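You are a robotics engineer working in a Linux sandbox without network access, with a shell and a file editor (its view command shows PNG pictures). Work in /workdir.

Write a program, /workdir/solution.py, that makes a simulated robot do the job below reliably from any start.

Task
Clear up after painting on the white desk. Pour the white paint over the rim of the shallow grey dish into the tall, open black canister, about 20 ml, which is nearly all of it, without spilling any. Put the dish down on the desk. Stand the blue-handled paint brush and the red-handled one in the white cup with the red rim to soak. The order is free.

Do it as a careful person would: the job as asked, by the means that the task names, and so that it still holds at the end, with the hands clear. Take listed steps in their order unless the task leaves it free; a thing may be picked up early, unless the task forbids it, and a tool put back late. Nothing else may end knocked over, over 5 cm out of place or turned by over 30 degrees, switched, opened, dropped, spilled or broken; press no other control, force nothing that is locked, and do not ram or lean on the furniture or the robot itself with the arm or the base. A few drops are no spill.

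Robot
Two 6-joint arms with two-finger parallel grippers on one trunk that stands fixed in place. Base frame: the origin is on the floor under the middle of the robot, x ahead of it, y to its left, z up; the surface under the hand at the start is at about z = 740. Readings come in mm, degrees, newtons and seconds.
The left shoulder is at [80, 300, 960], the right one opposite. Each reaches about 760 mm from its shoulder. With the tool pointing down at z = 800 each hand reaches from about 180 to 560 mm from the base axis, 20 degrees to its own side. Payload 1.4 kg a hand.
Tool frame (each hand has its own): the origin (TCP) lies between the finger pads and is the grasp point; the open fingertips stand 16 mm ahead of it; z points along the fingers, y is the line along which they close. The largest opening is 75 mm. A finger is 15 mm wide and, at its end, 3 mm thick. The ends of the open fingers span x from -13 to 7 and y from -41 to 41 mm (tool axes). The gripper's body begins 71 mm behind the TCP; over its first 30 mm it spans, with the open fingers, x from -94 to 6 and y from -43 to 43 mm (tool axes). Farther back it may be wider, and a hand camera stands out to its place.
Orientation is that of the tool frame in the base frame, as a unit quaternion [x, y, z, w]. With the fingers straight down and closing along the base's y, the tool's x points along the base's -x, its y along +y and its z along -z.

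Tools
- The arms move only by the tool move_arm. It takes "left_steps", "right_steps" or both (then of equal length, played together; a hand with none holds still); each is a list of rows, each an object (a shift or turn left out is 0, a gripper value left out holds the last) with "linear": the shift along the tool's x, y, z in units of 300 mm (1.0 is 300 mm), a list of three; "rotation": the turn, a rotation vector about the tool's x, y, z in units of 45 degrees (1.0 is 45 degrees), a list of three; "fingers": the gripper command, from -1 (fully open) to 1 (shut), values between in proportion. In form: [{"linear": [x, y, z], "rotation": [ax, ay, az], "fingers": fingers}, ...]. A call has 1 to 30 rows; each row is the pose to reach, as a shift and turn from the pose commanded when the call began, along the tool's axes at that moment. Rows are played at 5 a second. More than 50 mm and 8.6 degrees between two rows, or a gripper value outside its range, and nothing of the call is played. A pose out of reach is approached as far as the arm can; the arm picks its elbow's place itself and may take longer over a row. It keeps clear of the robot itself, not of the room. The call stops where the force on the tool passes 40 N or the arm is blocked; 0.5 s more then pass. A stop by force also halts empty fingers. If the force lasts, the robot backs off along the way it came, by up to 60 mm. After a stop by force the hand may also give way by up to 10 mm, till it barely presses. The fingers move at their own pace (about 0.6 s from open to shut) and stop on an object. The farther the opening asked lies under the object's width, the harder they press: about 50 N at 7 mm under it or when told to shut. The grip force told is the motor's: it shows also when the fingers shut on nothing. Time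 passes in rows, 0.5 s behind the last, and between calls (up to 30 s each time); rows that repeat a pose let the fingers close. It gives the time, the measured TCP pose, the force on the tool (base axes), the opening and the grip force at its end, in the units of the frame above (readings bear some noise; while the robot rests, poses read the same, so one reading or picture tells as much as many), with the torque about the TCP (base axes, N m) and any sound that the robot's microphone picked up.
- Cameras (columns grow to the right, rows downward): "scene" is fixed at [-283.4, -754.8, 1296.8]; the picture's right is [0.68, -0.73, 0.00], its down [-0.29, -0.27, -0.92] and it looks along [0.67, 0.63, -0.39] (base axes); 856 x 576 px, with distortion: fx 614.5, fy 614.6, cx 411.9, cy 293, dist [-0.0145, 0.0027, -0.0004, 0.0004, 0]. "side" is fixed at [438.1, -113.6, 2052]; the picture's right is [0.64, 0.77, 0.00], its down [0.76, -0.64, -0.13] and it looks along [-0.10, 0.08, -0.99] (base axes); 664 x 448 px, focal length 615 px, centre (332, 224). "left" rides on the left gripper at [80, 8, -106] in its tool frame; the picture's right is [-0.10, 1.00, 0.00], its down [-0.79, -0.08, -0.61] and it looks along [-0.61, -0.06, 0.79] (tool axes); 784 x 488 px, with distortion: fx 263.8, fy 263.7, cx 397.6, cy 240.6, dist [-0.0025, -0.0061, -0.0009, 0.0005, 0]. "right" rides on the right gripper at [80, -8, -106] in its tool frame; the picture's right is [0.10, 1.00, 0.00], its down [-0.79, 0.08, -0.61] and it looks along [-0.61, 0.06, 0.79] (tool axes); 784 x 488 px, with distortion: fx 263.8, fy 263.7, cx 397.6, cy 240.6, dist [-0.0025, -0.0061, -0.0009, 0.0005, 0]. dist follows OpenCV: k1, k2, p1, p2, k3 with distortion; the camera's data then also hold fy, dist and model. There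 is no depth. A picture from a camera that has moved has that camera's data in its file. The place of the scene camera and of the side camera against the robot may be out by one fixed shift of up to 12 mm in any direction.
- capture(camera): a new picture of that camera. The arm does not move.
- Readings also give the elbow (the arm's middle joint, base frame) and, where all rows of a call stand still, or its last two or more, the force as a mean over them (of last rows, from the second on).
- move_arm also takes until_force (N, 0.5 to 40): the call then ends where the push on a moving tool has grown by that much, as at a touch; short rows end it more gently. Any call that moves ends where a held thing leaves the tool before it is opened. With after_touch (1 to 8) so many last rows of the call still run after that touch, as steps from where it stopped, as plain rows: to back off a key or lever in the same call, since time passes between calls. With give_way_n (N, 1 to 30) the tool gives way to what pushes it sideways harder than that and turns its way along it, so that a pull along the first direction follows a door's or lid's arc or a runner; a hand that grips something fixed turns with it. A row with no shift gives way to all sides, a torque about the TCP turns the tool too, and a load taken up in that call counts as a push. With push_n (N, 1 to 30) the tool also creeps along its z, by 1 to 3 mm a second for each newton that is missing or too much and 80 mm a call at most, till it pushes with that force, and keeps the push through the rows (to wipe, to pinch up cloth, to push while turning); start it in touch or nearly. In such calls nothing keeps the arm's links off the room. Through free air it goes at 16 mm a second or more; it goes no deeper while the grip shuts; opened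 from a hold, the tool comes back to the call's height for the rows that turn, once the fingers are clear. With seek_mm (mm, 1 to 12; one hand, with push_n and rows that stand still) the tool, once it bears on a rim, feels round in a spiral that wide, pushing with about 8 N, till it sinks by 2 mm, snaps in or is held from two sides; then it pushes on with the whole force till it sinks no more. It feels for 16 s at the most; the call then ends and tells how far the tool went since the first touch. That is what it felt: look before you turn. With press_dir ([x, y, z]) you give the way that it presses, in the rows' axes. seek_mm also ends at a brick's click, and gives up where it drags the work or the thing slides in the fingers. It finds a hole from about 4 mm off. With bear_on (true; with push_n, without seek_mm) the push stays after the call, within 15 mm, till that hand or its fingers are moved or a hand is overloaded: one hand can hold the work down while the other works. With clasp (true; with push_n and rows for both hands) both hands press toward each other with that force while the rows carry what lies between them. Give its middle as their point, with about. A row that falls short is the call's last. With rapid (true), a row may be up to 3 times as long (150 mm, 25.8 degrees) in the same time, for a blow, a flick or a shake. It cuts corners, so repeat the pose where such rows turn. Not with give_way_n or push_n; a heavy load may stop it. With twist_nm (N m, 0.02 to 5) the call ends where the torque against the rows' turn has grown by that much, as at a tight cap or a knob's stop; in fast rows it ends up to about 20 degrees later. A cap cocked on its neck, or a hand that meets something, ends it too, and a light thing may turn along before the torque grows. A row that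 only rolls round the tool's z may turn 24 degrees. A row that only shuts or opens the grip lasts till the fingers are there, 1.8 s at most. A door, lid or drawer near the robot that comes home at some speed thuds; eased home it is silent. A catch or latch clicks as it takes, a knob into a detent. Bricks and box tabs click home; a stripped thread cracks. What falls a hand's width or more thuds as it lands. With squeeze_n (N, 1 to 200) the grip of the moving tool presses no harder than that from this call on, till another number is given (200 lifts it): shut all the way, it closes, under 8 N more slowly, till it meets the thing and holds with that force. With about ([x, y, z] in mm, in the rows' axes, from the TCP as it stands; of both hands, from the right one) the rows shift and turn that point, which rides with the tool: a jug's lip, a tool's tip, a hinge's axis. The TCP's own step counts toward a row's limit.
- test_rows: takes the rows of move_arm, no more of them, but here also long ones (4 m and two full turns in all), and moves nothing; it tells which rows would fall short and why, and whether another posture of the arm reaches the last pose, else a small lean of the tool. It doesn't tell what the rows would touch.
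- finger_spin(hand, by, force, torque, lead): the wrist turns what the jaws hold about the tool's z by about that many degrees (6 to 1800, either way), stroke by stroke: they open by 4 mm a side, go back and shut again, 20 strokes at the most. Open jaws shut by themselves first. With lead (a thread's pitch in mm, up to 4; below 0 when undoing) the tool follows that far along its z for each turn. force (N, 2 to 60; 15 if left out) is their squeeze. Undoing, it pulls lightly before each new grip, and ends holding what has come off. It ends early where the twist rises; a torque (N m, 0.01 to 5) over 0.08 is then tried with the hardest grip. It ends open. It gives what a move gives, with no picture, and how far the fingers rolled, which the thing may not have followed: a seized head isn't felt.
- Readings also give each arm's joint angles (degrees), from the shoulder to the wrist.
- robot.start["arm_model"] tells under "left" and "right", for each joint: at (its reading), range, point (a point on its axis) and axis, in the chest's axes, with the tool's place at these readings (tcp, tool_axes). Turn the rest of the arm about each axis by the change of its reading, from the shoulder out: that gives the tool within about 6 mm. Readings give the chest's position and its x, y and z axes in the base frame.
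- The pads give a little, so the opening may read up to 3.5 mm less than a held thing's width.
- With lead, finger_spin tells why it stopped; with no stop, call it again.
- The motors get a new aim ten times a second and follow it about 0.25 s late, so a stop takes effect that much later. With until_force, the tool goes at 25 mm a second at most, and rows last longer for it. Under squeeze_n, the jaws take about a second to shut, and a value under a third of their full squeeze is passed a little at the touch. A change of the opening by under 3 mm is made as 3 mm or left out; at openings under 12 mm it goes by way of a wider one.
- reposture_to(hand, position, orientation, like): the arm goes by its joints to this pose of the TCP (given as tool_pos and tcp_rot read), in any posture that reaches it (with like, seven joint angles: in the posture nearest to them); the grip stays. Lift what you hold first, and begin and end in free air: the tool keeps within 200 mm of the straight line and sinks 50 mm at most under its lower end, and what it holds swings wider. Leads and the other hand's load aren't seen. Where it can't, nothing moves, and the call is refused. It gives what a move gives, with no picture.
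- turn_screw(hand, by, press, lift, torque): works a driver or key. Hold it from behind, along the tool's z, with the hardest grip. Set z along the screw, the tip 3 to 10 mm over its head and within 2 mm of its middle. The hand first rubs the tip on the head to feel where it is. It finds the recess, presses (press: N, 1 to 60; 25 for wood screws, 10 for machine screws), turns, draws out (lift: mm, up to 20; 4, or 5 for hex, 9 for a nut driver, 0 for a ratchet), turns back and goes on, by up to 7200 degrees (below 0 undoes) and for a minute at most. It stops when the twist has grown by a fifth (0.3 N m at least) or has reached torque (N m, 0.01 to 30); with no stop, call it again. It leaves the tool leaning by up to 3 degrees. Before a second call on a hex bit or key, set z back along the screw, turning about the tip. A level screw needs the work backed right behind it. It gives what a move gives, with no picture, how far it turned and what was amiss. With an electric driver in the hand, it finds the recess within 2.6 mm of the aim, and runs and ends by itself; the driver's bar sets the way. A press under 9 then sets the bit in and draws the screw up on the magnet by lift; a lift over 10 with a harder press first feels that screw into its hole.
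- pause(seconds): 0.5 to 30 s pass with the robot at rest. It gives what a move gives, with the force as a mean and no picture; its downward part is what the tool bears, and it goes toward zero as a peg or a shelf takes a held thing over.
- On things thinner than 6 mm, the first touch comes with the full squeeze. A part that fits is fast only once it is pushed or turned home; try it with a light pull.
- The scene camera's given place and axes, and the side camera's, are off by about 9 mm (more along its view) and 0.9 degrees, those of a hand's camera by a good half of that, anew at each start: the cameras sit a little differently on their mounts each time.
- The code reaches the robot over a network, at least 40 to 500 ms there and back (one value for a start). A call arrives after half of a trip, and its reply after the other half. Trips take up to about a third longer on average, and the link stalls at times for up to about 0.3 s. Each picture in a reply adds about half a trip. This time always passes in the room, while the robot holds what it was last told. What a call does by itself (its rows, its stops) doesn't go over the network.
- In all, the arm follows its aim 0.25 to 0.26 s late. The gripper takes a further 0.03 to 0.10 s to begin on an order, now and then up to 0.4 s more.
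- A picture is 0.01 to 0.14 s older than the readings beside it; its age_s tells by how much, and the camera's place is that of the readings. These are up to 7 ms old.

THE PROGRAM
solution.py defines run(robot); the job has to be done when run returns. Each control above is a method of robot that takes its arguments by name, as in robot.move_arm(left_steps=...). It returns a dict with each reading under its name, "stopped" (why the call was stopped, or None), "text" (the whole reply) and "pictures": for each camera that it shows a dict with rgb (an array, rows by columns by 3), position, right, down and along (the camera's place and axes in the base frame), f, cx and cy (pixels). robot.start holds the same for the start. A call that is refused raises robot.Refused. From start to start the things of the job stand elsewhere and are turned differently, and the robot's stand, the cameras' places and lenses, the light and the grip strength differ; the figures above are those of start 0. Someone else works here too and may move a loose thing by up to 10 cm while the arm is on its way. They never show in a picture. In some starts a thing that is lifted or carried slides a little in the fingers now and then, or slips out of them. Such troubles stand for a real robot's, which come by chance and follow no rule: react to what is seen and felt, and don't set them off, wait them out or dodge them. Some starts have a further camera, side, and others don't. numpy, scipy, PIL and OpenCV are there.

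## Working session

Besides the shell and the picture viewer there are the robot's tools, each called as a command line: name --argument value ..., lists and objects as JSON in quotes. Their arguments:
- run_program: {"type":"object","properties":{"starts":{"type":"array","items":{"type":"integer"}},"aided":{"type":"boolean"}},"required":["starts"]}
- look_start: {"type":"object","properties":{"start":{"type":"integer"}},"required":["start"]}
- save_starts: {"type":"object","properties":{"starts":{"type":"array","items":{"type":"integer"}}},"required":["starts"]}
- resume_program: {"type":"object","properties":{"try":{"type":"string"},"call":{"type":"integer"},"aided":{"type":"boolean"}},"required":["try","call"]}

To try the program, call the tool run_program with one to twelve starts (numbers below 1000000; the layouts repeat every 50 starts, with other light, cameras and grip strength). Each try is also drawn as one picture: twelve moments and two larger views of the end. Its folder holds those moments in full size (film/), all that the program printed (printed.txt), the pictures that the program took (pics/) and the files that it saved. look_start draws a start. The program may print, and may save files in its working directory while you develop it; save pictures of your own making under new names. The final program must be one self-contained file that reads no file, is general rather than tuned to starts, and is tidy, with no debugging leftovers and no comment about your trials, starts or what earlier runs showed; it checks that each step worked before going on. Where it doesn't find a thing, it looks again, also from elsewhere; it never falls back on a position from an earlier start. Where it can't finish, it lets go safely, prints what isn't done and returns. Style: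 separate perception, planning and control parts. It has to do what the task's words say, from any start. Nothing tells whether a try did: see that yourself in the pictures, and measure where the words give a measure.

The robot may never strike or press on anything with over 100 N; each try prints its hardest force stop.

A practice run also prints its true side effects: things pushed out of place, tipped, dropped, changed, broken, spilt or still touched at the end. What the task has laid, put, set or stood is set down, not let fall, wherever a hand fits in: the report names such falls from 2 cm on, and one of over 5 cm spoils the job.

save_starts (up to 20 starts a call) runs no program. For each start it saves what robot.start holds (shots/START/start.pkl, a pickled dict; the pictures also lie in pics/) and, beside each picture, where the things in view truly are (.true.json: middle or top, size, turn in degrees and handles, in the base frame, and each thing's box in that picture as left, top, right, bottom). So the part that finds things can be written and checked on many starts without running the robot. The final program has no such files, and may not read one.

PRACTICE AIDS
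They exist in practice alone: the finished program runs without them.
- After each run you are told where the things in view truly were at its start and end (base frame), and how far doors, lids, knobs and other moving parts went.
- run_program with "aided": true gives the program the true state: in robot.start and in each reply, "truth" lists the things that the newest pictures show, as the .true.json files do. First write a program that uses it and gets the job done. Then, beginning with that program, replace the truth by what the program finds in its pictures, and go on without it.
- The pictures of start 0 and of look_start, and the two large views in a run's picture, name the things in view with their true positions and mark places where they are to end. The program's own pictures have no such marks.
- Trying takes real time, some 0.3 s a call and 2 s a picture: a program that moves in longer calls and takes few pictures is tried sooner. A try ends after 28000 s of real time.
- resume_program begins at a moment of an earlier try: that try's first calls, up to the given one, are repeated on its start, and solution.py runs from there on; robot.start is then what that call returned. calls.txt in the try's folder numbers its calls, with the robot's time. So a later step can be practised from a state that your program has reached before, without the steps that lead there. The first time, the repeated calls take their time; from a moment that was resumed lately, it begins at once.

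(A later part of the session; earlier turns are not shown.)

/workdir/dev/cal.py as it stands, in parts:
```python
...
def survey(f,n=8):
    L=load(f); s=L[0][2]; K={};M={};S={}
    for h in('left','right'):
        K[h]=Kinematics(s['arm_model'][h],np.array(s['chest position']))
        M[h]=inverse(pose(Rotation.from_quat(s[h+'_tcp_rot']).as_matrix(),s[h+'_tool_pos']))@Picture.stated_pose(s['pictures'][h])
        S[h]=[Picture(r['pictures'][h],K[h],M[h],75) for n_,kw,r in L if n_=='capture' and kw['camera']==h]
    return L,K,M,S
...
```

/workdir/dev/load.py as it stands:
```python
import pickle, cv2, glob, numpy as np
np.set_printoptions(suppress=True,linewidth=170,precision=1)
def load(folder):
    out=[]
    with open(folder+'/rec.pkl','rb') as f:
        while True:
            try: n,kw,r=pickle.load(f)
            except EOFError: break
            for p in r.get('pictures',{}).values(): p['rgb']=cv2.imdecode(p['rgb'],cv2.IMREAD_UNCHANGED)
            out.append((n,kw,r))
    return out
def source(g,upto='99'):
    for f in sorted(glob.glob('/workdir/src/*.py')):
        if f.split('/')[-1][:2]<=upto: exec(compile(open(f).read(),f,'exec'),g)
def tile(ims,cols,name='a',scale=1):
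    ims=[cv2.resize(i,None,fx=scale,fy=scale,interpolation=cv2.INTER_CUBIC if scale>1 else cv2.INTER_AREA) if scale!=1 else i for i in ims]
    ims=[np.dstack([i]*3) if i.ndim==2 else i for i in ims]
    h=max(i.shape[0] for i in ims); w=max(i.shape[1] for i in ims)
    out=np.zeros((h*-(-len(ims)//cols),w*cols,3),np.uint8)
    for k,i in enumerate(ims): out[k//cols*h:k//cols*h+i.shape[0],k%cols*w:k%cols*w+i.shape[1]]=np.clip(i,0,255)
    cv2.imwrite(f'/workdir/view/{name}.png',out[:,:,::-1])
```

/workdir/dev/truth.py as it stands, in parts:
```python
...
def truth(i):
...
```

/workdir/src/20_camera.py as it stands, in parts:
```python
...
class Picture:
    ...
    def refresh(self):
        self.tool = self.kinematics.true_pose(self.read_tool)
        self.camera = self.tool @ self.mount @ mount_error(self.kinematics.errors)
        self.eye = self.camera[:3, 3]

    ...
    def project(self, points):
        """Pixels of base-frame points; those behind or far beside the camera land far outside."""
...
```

View /workdir/view/a.png

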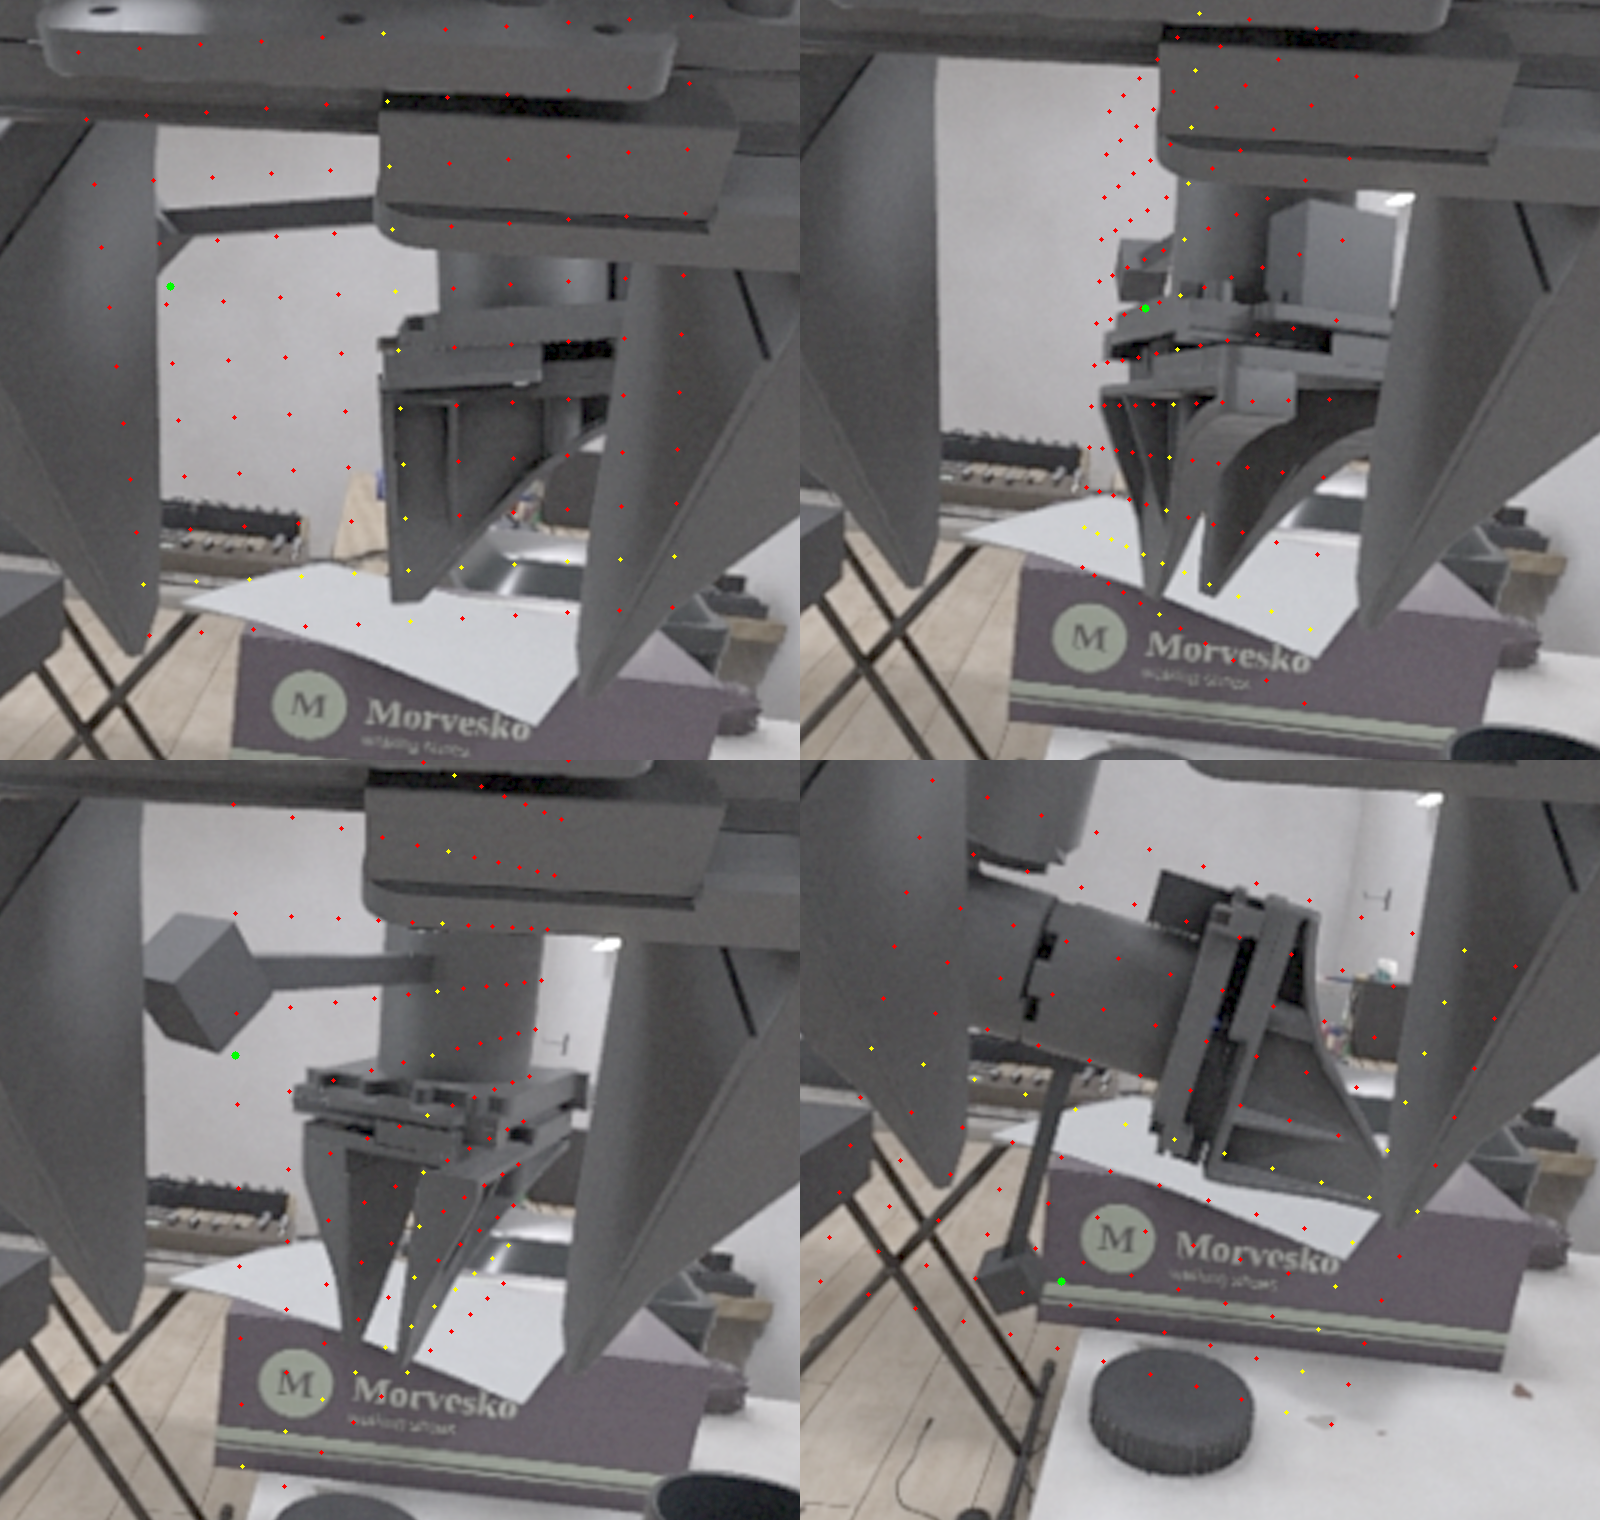

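```bash
cd /workdir
cat > dev/look.py <<'E'
from cal import *
def rect(p,c,half,res,z,hy=None):
    hy=hy or half
    a=np.arange(-half,half,res); b=np.arange(-hy,hy,res)
    P=np.stack(np.broadcast_arrays(c[0]-a[:,None],c[1]-b[None,:],z),-1)
    return cv2.remap(p.rgb,p.project(P).astype(np.float32),None,cv2.INTER_CUBIC)
ims=[]
for st in (4,14,61):
    f=f'/workdir/runs/006_start{st}'
    L,K,M,S=survey(f); e=pickle.load(open(f+'/err.pkl','rb')); T=truth(st%50)
    for h,x in zip(K,e):
        K[h].errors=x
        for p in S[h]: p.refresh()
    for n,z,r in(('mixing dish',757,50),('rinsing cup',825,38),('canister',900,45)):
        c=np.array(T[n][0]['centre'])
        for h,i in ((('left',7),('right',2)) if n!='canister' else (('left',2),)):
            im=rect(S[h][i],c,80,.5,z); im=(im*(230/np.percentile(im,98))).clip(0,255).astype(np.uint8)
            for a in range(0,360,15): cv2.circle(im,(int(160+2*r*np.cos(np.radians(a))),int(160+2*r*np.sin(np.radians(a)))),1,(0,255,0),-1)
            ims.append(im)
tile(ims,5)
ims=[]
for b in T['paint brush']:
    for i in (1,7):
        im=rect(S['right'][i],b['centre'],14,.25,743,100); ims.append(im*(230/np.percentile(im,98)))
tile(ims,2,'b')
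E
cd dev; python3 look.py
```

```text
(no output)
```

View /workdir/view/a.png

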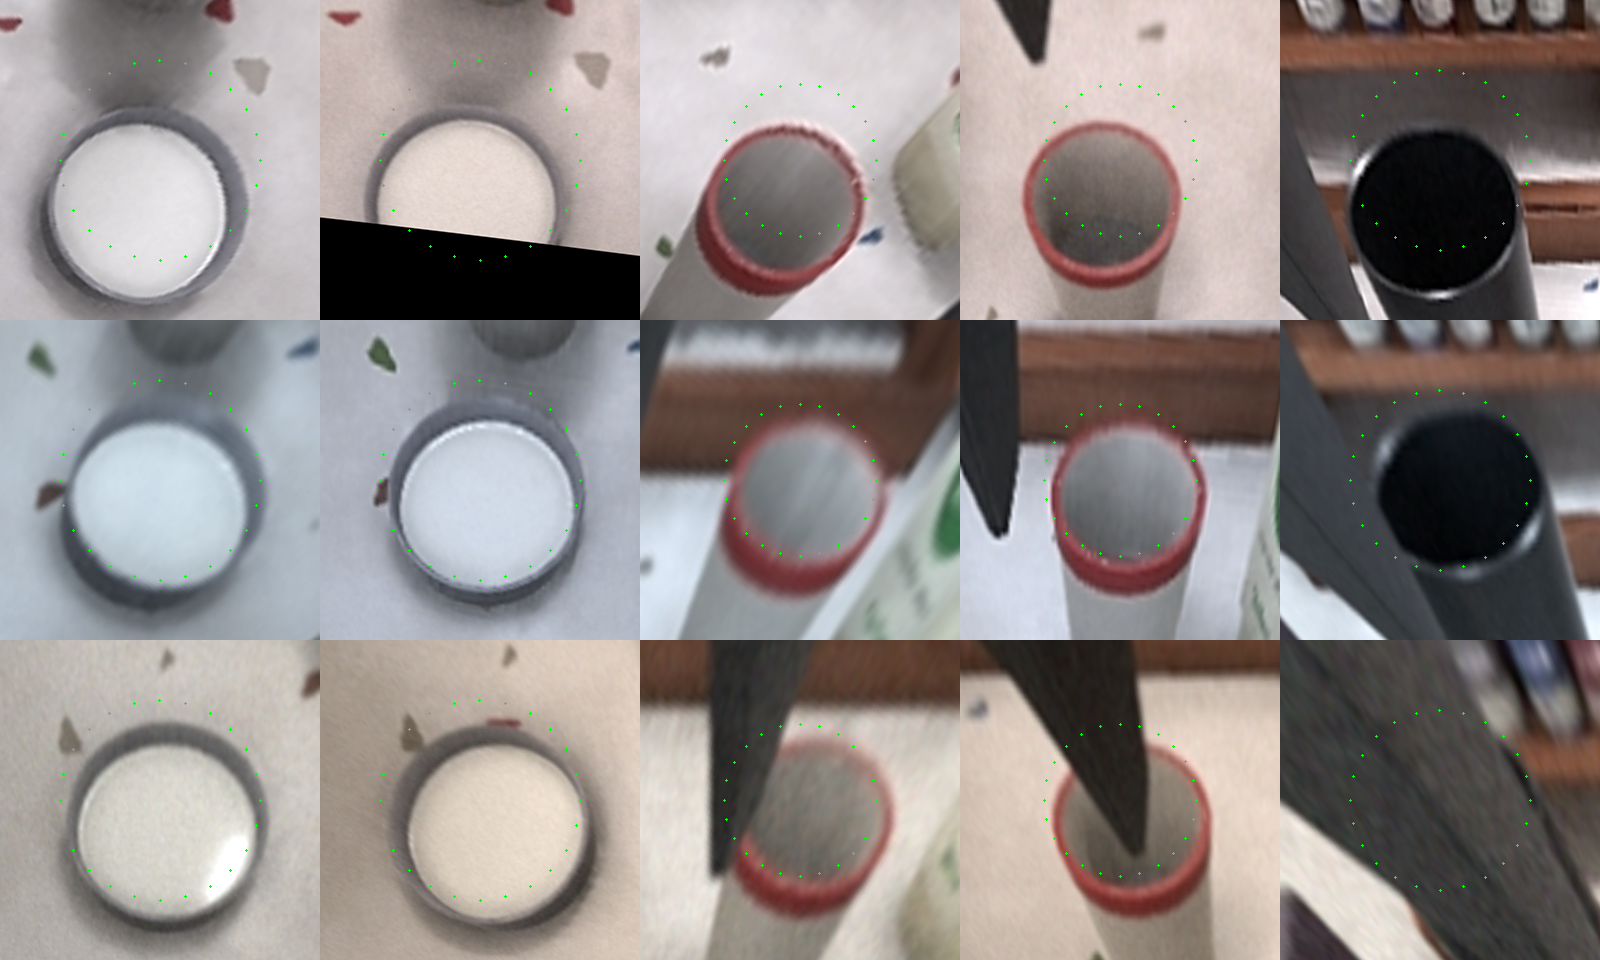

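View /workdir/view/b.png

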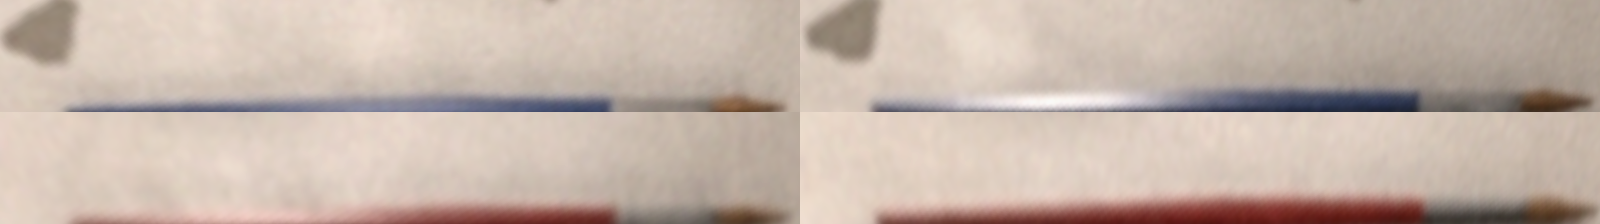

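```bash
cd /workdir && ls -la . src dev && cat src/00_head.py src/10_geometry.py
```

```text
.:
total 52
drwxr-xr-x  9 agent agent  4096 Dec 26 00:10 .
drwxr-xr-x 22 root  root   4096 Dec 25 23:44 ..
drwxr-xr-x  2 agent agent  4096 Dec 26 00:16 dev
drwxr-xr-x  2 agent agent  4096 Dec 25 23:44 pics
drwxr-xr-x 15 agent agent  4096 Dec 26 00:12 runs
drwxr-xr-x 52 agent agent  4096 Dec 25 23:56 shots
-rw-r--r--  1 agent agent 10147 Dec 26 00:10 solution.py
drwxr-xr-x  2 agent agent  4096 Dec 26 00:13 src
drwxr-xr-x  3 agent agent  4096 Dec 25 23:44 start0
drwxr-xr-x  2 agent agent  4096 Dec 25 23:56 view

dev:
total 60
drwxr-xr-x 2 agent agent 4096 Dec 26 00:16 .
drwxr-xr-x 9 agent agent 4096 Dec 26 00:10 ..
-rw-r--r-- 1 agent agent 3833 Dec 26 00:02 ba.py
-rw-r--r-- 1 agent agent 2748 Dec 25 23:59 base.py
-rw-r--r-- 1 agent agent 1531 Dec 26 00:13 cal.py
-rw-r--r-- 1 agent agent  892 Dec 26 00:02 cam.py
-rw-r--r-- 1 agent agent 2039 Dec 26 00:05 errfit.py
-rw-r--r-- 1 agent agent 1821 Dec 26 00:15 geo.py
-rw-r--r-- 1 agent agent 1112 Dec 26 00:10 load.py
-rw-r--r-- 1 agent agent 1165 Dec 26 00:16 look.py
-rw-r--r-- 1 agent agent 1258 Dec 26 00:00 p2.py
-rw-r--r-- 1 agent agent 1533 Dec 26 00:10 p3.py
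-rw-r--r-- 1 agent agent 1569 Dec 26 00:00 probe_arm.py
-rw-r--r-- 1 agent agent  779 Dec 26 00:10 rec.py
-rw-r--r-- 1 agent agent  467 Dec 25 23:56 truth.py

src:
total 28
drwxr-xr-x 2 agent agent 4096 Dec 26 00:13 .
drwxr-xr-x 9 agent agent 4096 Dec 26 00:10 ..
-rw-r--r-- 1 agent agent  205 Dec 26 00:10 00_head.py
-rw-r--r-- 1 agent agent 7630 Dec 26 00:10 10_geometry.py
-rw-r--r-- 1 agent agent 7262 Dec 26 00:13 20_camera.py
import itertools
from dataclasses import dataclass

import cv2
import numpy as np
from scipy import ndimage
from scipy.optimize import least_squares, minimize
from scipy.spatial.transform import Rotation

# ======================================================================================
# Geometry and kinematics (mm and degrees; poses are 4 x 4 matrices in the base frame)
# ======================================================================================

FORWARD, LEFT, UP = np.eye(3)
POINTING_DOWN = np.diag([-1.0, 1.0, -1.0])


def unit(v):
    v = np.asarray(v, float)
    return v / np.maximum(np.linalg.norm(v, axis=-1, keepdims=True), 1e-12)


def dot(a, b):
    return (a * b).sum(-1)


def rotation(vector):
    return Rotation.from_rotvec(vector, degrees=True).as_matrix()


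def rotation_vector(matrix):
    return Rotation.from_matrix(matrix).as_rotvec(degrees=True)


def turn(axis, angle):
    return rotation(unit(axis) * angle)


def pose(matrix=np.eye(3), position=(0.0, 0.0, 0.0)):
    result = np.eye(4)
    result[:3, :3], result[:3, 3] = matrix, position
    return result


def inverse(frame):
    return np.linalg.inv(frame)


def transform(frame, points):
    return np.asarray(points, float) @ frame[:3, :3].T + frame[:3, 3]


def shifted(frame, shift):
    return pose(frame[:3, :3], frame[:3, 3] + shift)


def heading(angle):
    """Level unit vector at this angle from the base's x axis."""
    a = np.radians(angle)
    return np.stack([np.cos(a), np.sin(a), np.zeros_like(a)], -1)


def bearing(vector):
    return np.degrees(np.arctan2(vector[..., 1], vector[..., 0]))


def attitude(yaw, lean, bank=0.0):
    """Tool orientation: fingers down, leaned ahead by `lean`, banked, then yawed."""
    return turn(UP, yaw) @ turn(FORWARD, bank) @ turn(LEFT, -lean) @ POINTING_DOWN


def distance_between(a, b):
    """Shift and turn between two poses."""
    return (np.linalg.norm(a[:3, 3] - b[:3, 3]),
            np.linalg.norm(rotation_vector(a[:3, :3].T @ b[:3, :3])))


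def blend(a, b, shares):
    """Poses at these shares of the straight way from a to b."""
    shares = np.asarray(shares, float)[:, None]
    result = np.tile(np.eye(4), (len(shares), 1, 1))
    result[:, :3, :3] = a[:3, :3] @ rotation(shares * rotation_vector(a[:3, :3].T @ b[:3, :3]))
    result[:, :3, 3] = a[:3, 3] + shares * (b[:3, 3] - a[:3, 3])
    return result


def densify(waypoints, step=15.0, step_angle=5.0):
    """Closely spaced poses along straight legs through the waypoints."""
    path = [np.array(waypoints[:1])]
    for a, b in zip(waypoints[:-1], waypoints[1:]):
        shift, angle = distance_between(a, b)
        count = max(1, int(np.ceil(max(shift / step, angle / step_angle))))
        path.append(blend(a, b, np.arange(1, count + 1) / count))
    return np.concatenate(path)


class Kinematics:
    """Closed-form model of one arm, with the errors of its readings.

    Angles are: base yaw, shoulder, elbow, wrist pitch, wrist yaw and roll. `errors` holds
    their six offsets, the turn and shift of the camera on its mount, and the share of SAG.
    """

    SAG = np.array([0.0, 0.10, 0.20, 0.34, 0.40, 0.0]) / 100   # degrees per mm of lever
    HAND_CENTRE = np.array([-44.0, 0.0, -110.0])

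    def __init__(self, model, chest):
        used = np.linalg.norm(model["axis"], axis=1) > 0.5
        points = np.array(model["point"])[used] + chest
        axes = unit(np.array(model["axis"])[used])
        home = pose(Rotation.from_matrix(np.array(model["tool_axes"]).T).as_matrix(),
                    np.array(model["tcp"]) + chest)
        wrist = points[5] + axes[5] * dot(points[4] - points[5], axes[5])
        self.base = np.array([points[0, 0], points[0, 1], points[1, 2]])
        self.shoulder_offset = np.linalg.norm((points[1] - points[0])[:2])
        self.links = np.linalg.norm(np.diff([*points[1:4], wrist], axis=0), axis=1)
        self.wrist_in_tool = transform(inverse(home), wrist)
        signs = np.sign([axes[0, 2], 1, 1, 1, -dot(axes[4], home[:3, 0]), dot(axes[5], home[:3, 2])])
        travel = (np.array(model["range"])[used] - np.array(model["at"])[used, None]) * signs[:, None]
        self.limits = np.sort(travel, axis=1) + self.solve(home)[0][:, None]
        self.errors = np.r_[np.zeros(12), 1.0]

    def solve(self, tool):
        """Angles for tool poses, and by how many mm the arm could stretch further."""
        x, y, z = np.moveaxis(tool[..., :3, :3], -1, 0)
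        reach = tool[..., :3, 3] + tool[..., :3, :3] @ self.wrist_in_tool - self.base
        ahead = heading(bearing(reach))
        pitch = np.arctan2(dot(z, ahead), z[..., 2]) % (2 * np.pi)
        yaw = np.arcsin(np.clip(dot(z, np.cross(UP, ahead)), -1, 1))
        unrolled = ahead * np.cos(pitch)[..., None] - UP * np.sin(pitch)[..., None]
        roll = np.arctan2(-dot(unrolled, y), dot(unrolled, x))
        upper, fore, neck = self.links
        out = dot(reach, ahead) - self.shoulder_offset - neck * np.sin(pitch)
        rise = reach[..., 2] - neck * np.cos(pitch)
        span = np.hypot(out, rise)
        elbow = np.arccos(np.clip((span**2 - upper**2 - fore**2) / (2 * upper * fore), -1, 1))
        shoulder = np.arctan2(out, rise) - np.arctan2(fore * np.sin(elbow), upper + fore * np.cos(elbow))
        angles = [np.radians(bearing(reach)), shoulder, elbow, pitch - shoulder - elbow, yaw, roll]
        return np.degrees(np.stack(angles, -1)), upper + fore - span

    def forward(self, angles):
        """Tool poses, and the places of shoulder, elbow, wrist pitch joint and wrist."""
        ahead = heading(angles[..., 0])
        across = np.cross(UP, ahead)
        a = np.radians(angles)[..., None]
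        joints = [self.base + ahead * self.shoulder_offset]
        pitch = 0.0
        for index, length in enumerate(self.links):
            pitch = pitch + a[..., index + 1, :]
            along = ahead * np.sin(pitch) + UP * np.cos(pitch)
            joints.append(joints[-1] + length * along)
        z = along * np.cos(a[..., 4, :]) + across * np.sin(a[..., 4, :])
        unrolled = ahead * np.cos(pitch) - UP * np.sin(pitch)
        x = unrolled * np.cos(a[..., 5, :]) + np.cross(z, unrolled) * np.sin(a[..., 5, :])
        tool = np.tile(np.eye(4), angles.shape[:-1] + (1, 1))
        tool[..., :3, :3] = np.stack([x, np.cross(z, x), z], -1)
        tool[..., :3, 3] = joints[-1] - tool[..., :3, :3] @ self.wrist_in_tool
        return tool, np.stack(joints, -2)

    def offsets(self, angles, errors):
        """True angles less read angles: fixed offsets and the sag under the hand's weight."""
        tool, joints = self.forward(angles)
        ahead = heading(angles[..., 0])
        levers = (tool[..., :3, 3] + tool[..., :3, :3] @ self.HAND_CENTRE)[..., None, :] - joints
        along = unit(joints[..., 3, :] - joints[..., 2, :])
        yaw_axis = np.cross(along, np.cross(UP, ahead))
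        torques = np.zeros(angles.shape)
        torques[..., 1:4] = dot(levers[..., :3, :], ahead[..., None, :])
        torques[..., 4] = dot(np.cross(levers[..., 3, :], -UP), yaw_axis)
        return errors[:6] + errors[12] * self.SAG * torques

    def true_pose(self, read, errors=None):
        angles = self.solve(read)[0]
        errors = self.errors if errors is None else errors
        return self.forward(angles + self.offsets(angles, errors))[0]

    def read_pose(self, true):
        angles = self.solve(true)[0]
        return self.forward(angles - self.offsets(angles, self.errors))[0]

    def margin(self, tool):
        """Room left at true tool poses: the least of joint travel (degrees) and stretch (mm)."""
        angles, stretch = self.solve(tool)
        angles = angles - self.errors[:6]
        travel = np.minimum(angles - self.limits[:, 0], self.limits[:, 1] - angles)
        return np.minimum(travel.min(-1), stretch)
```

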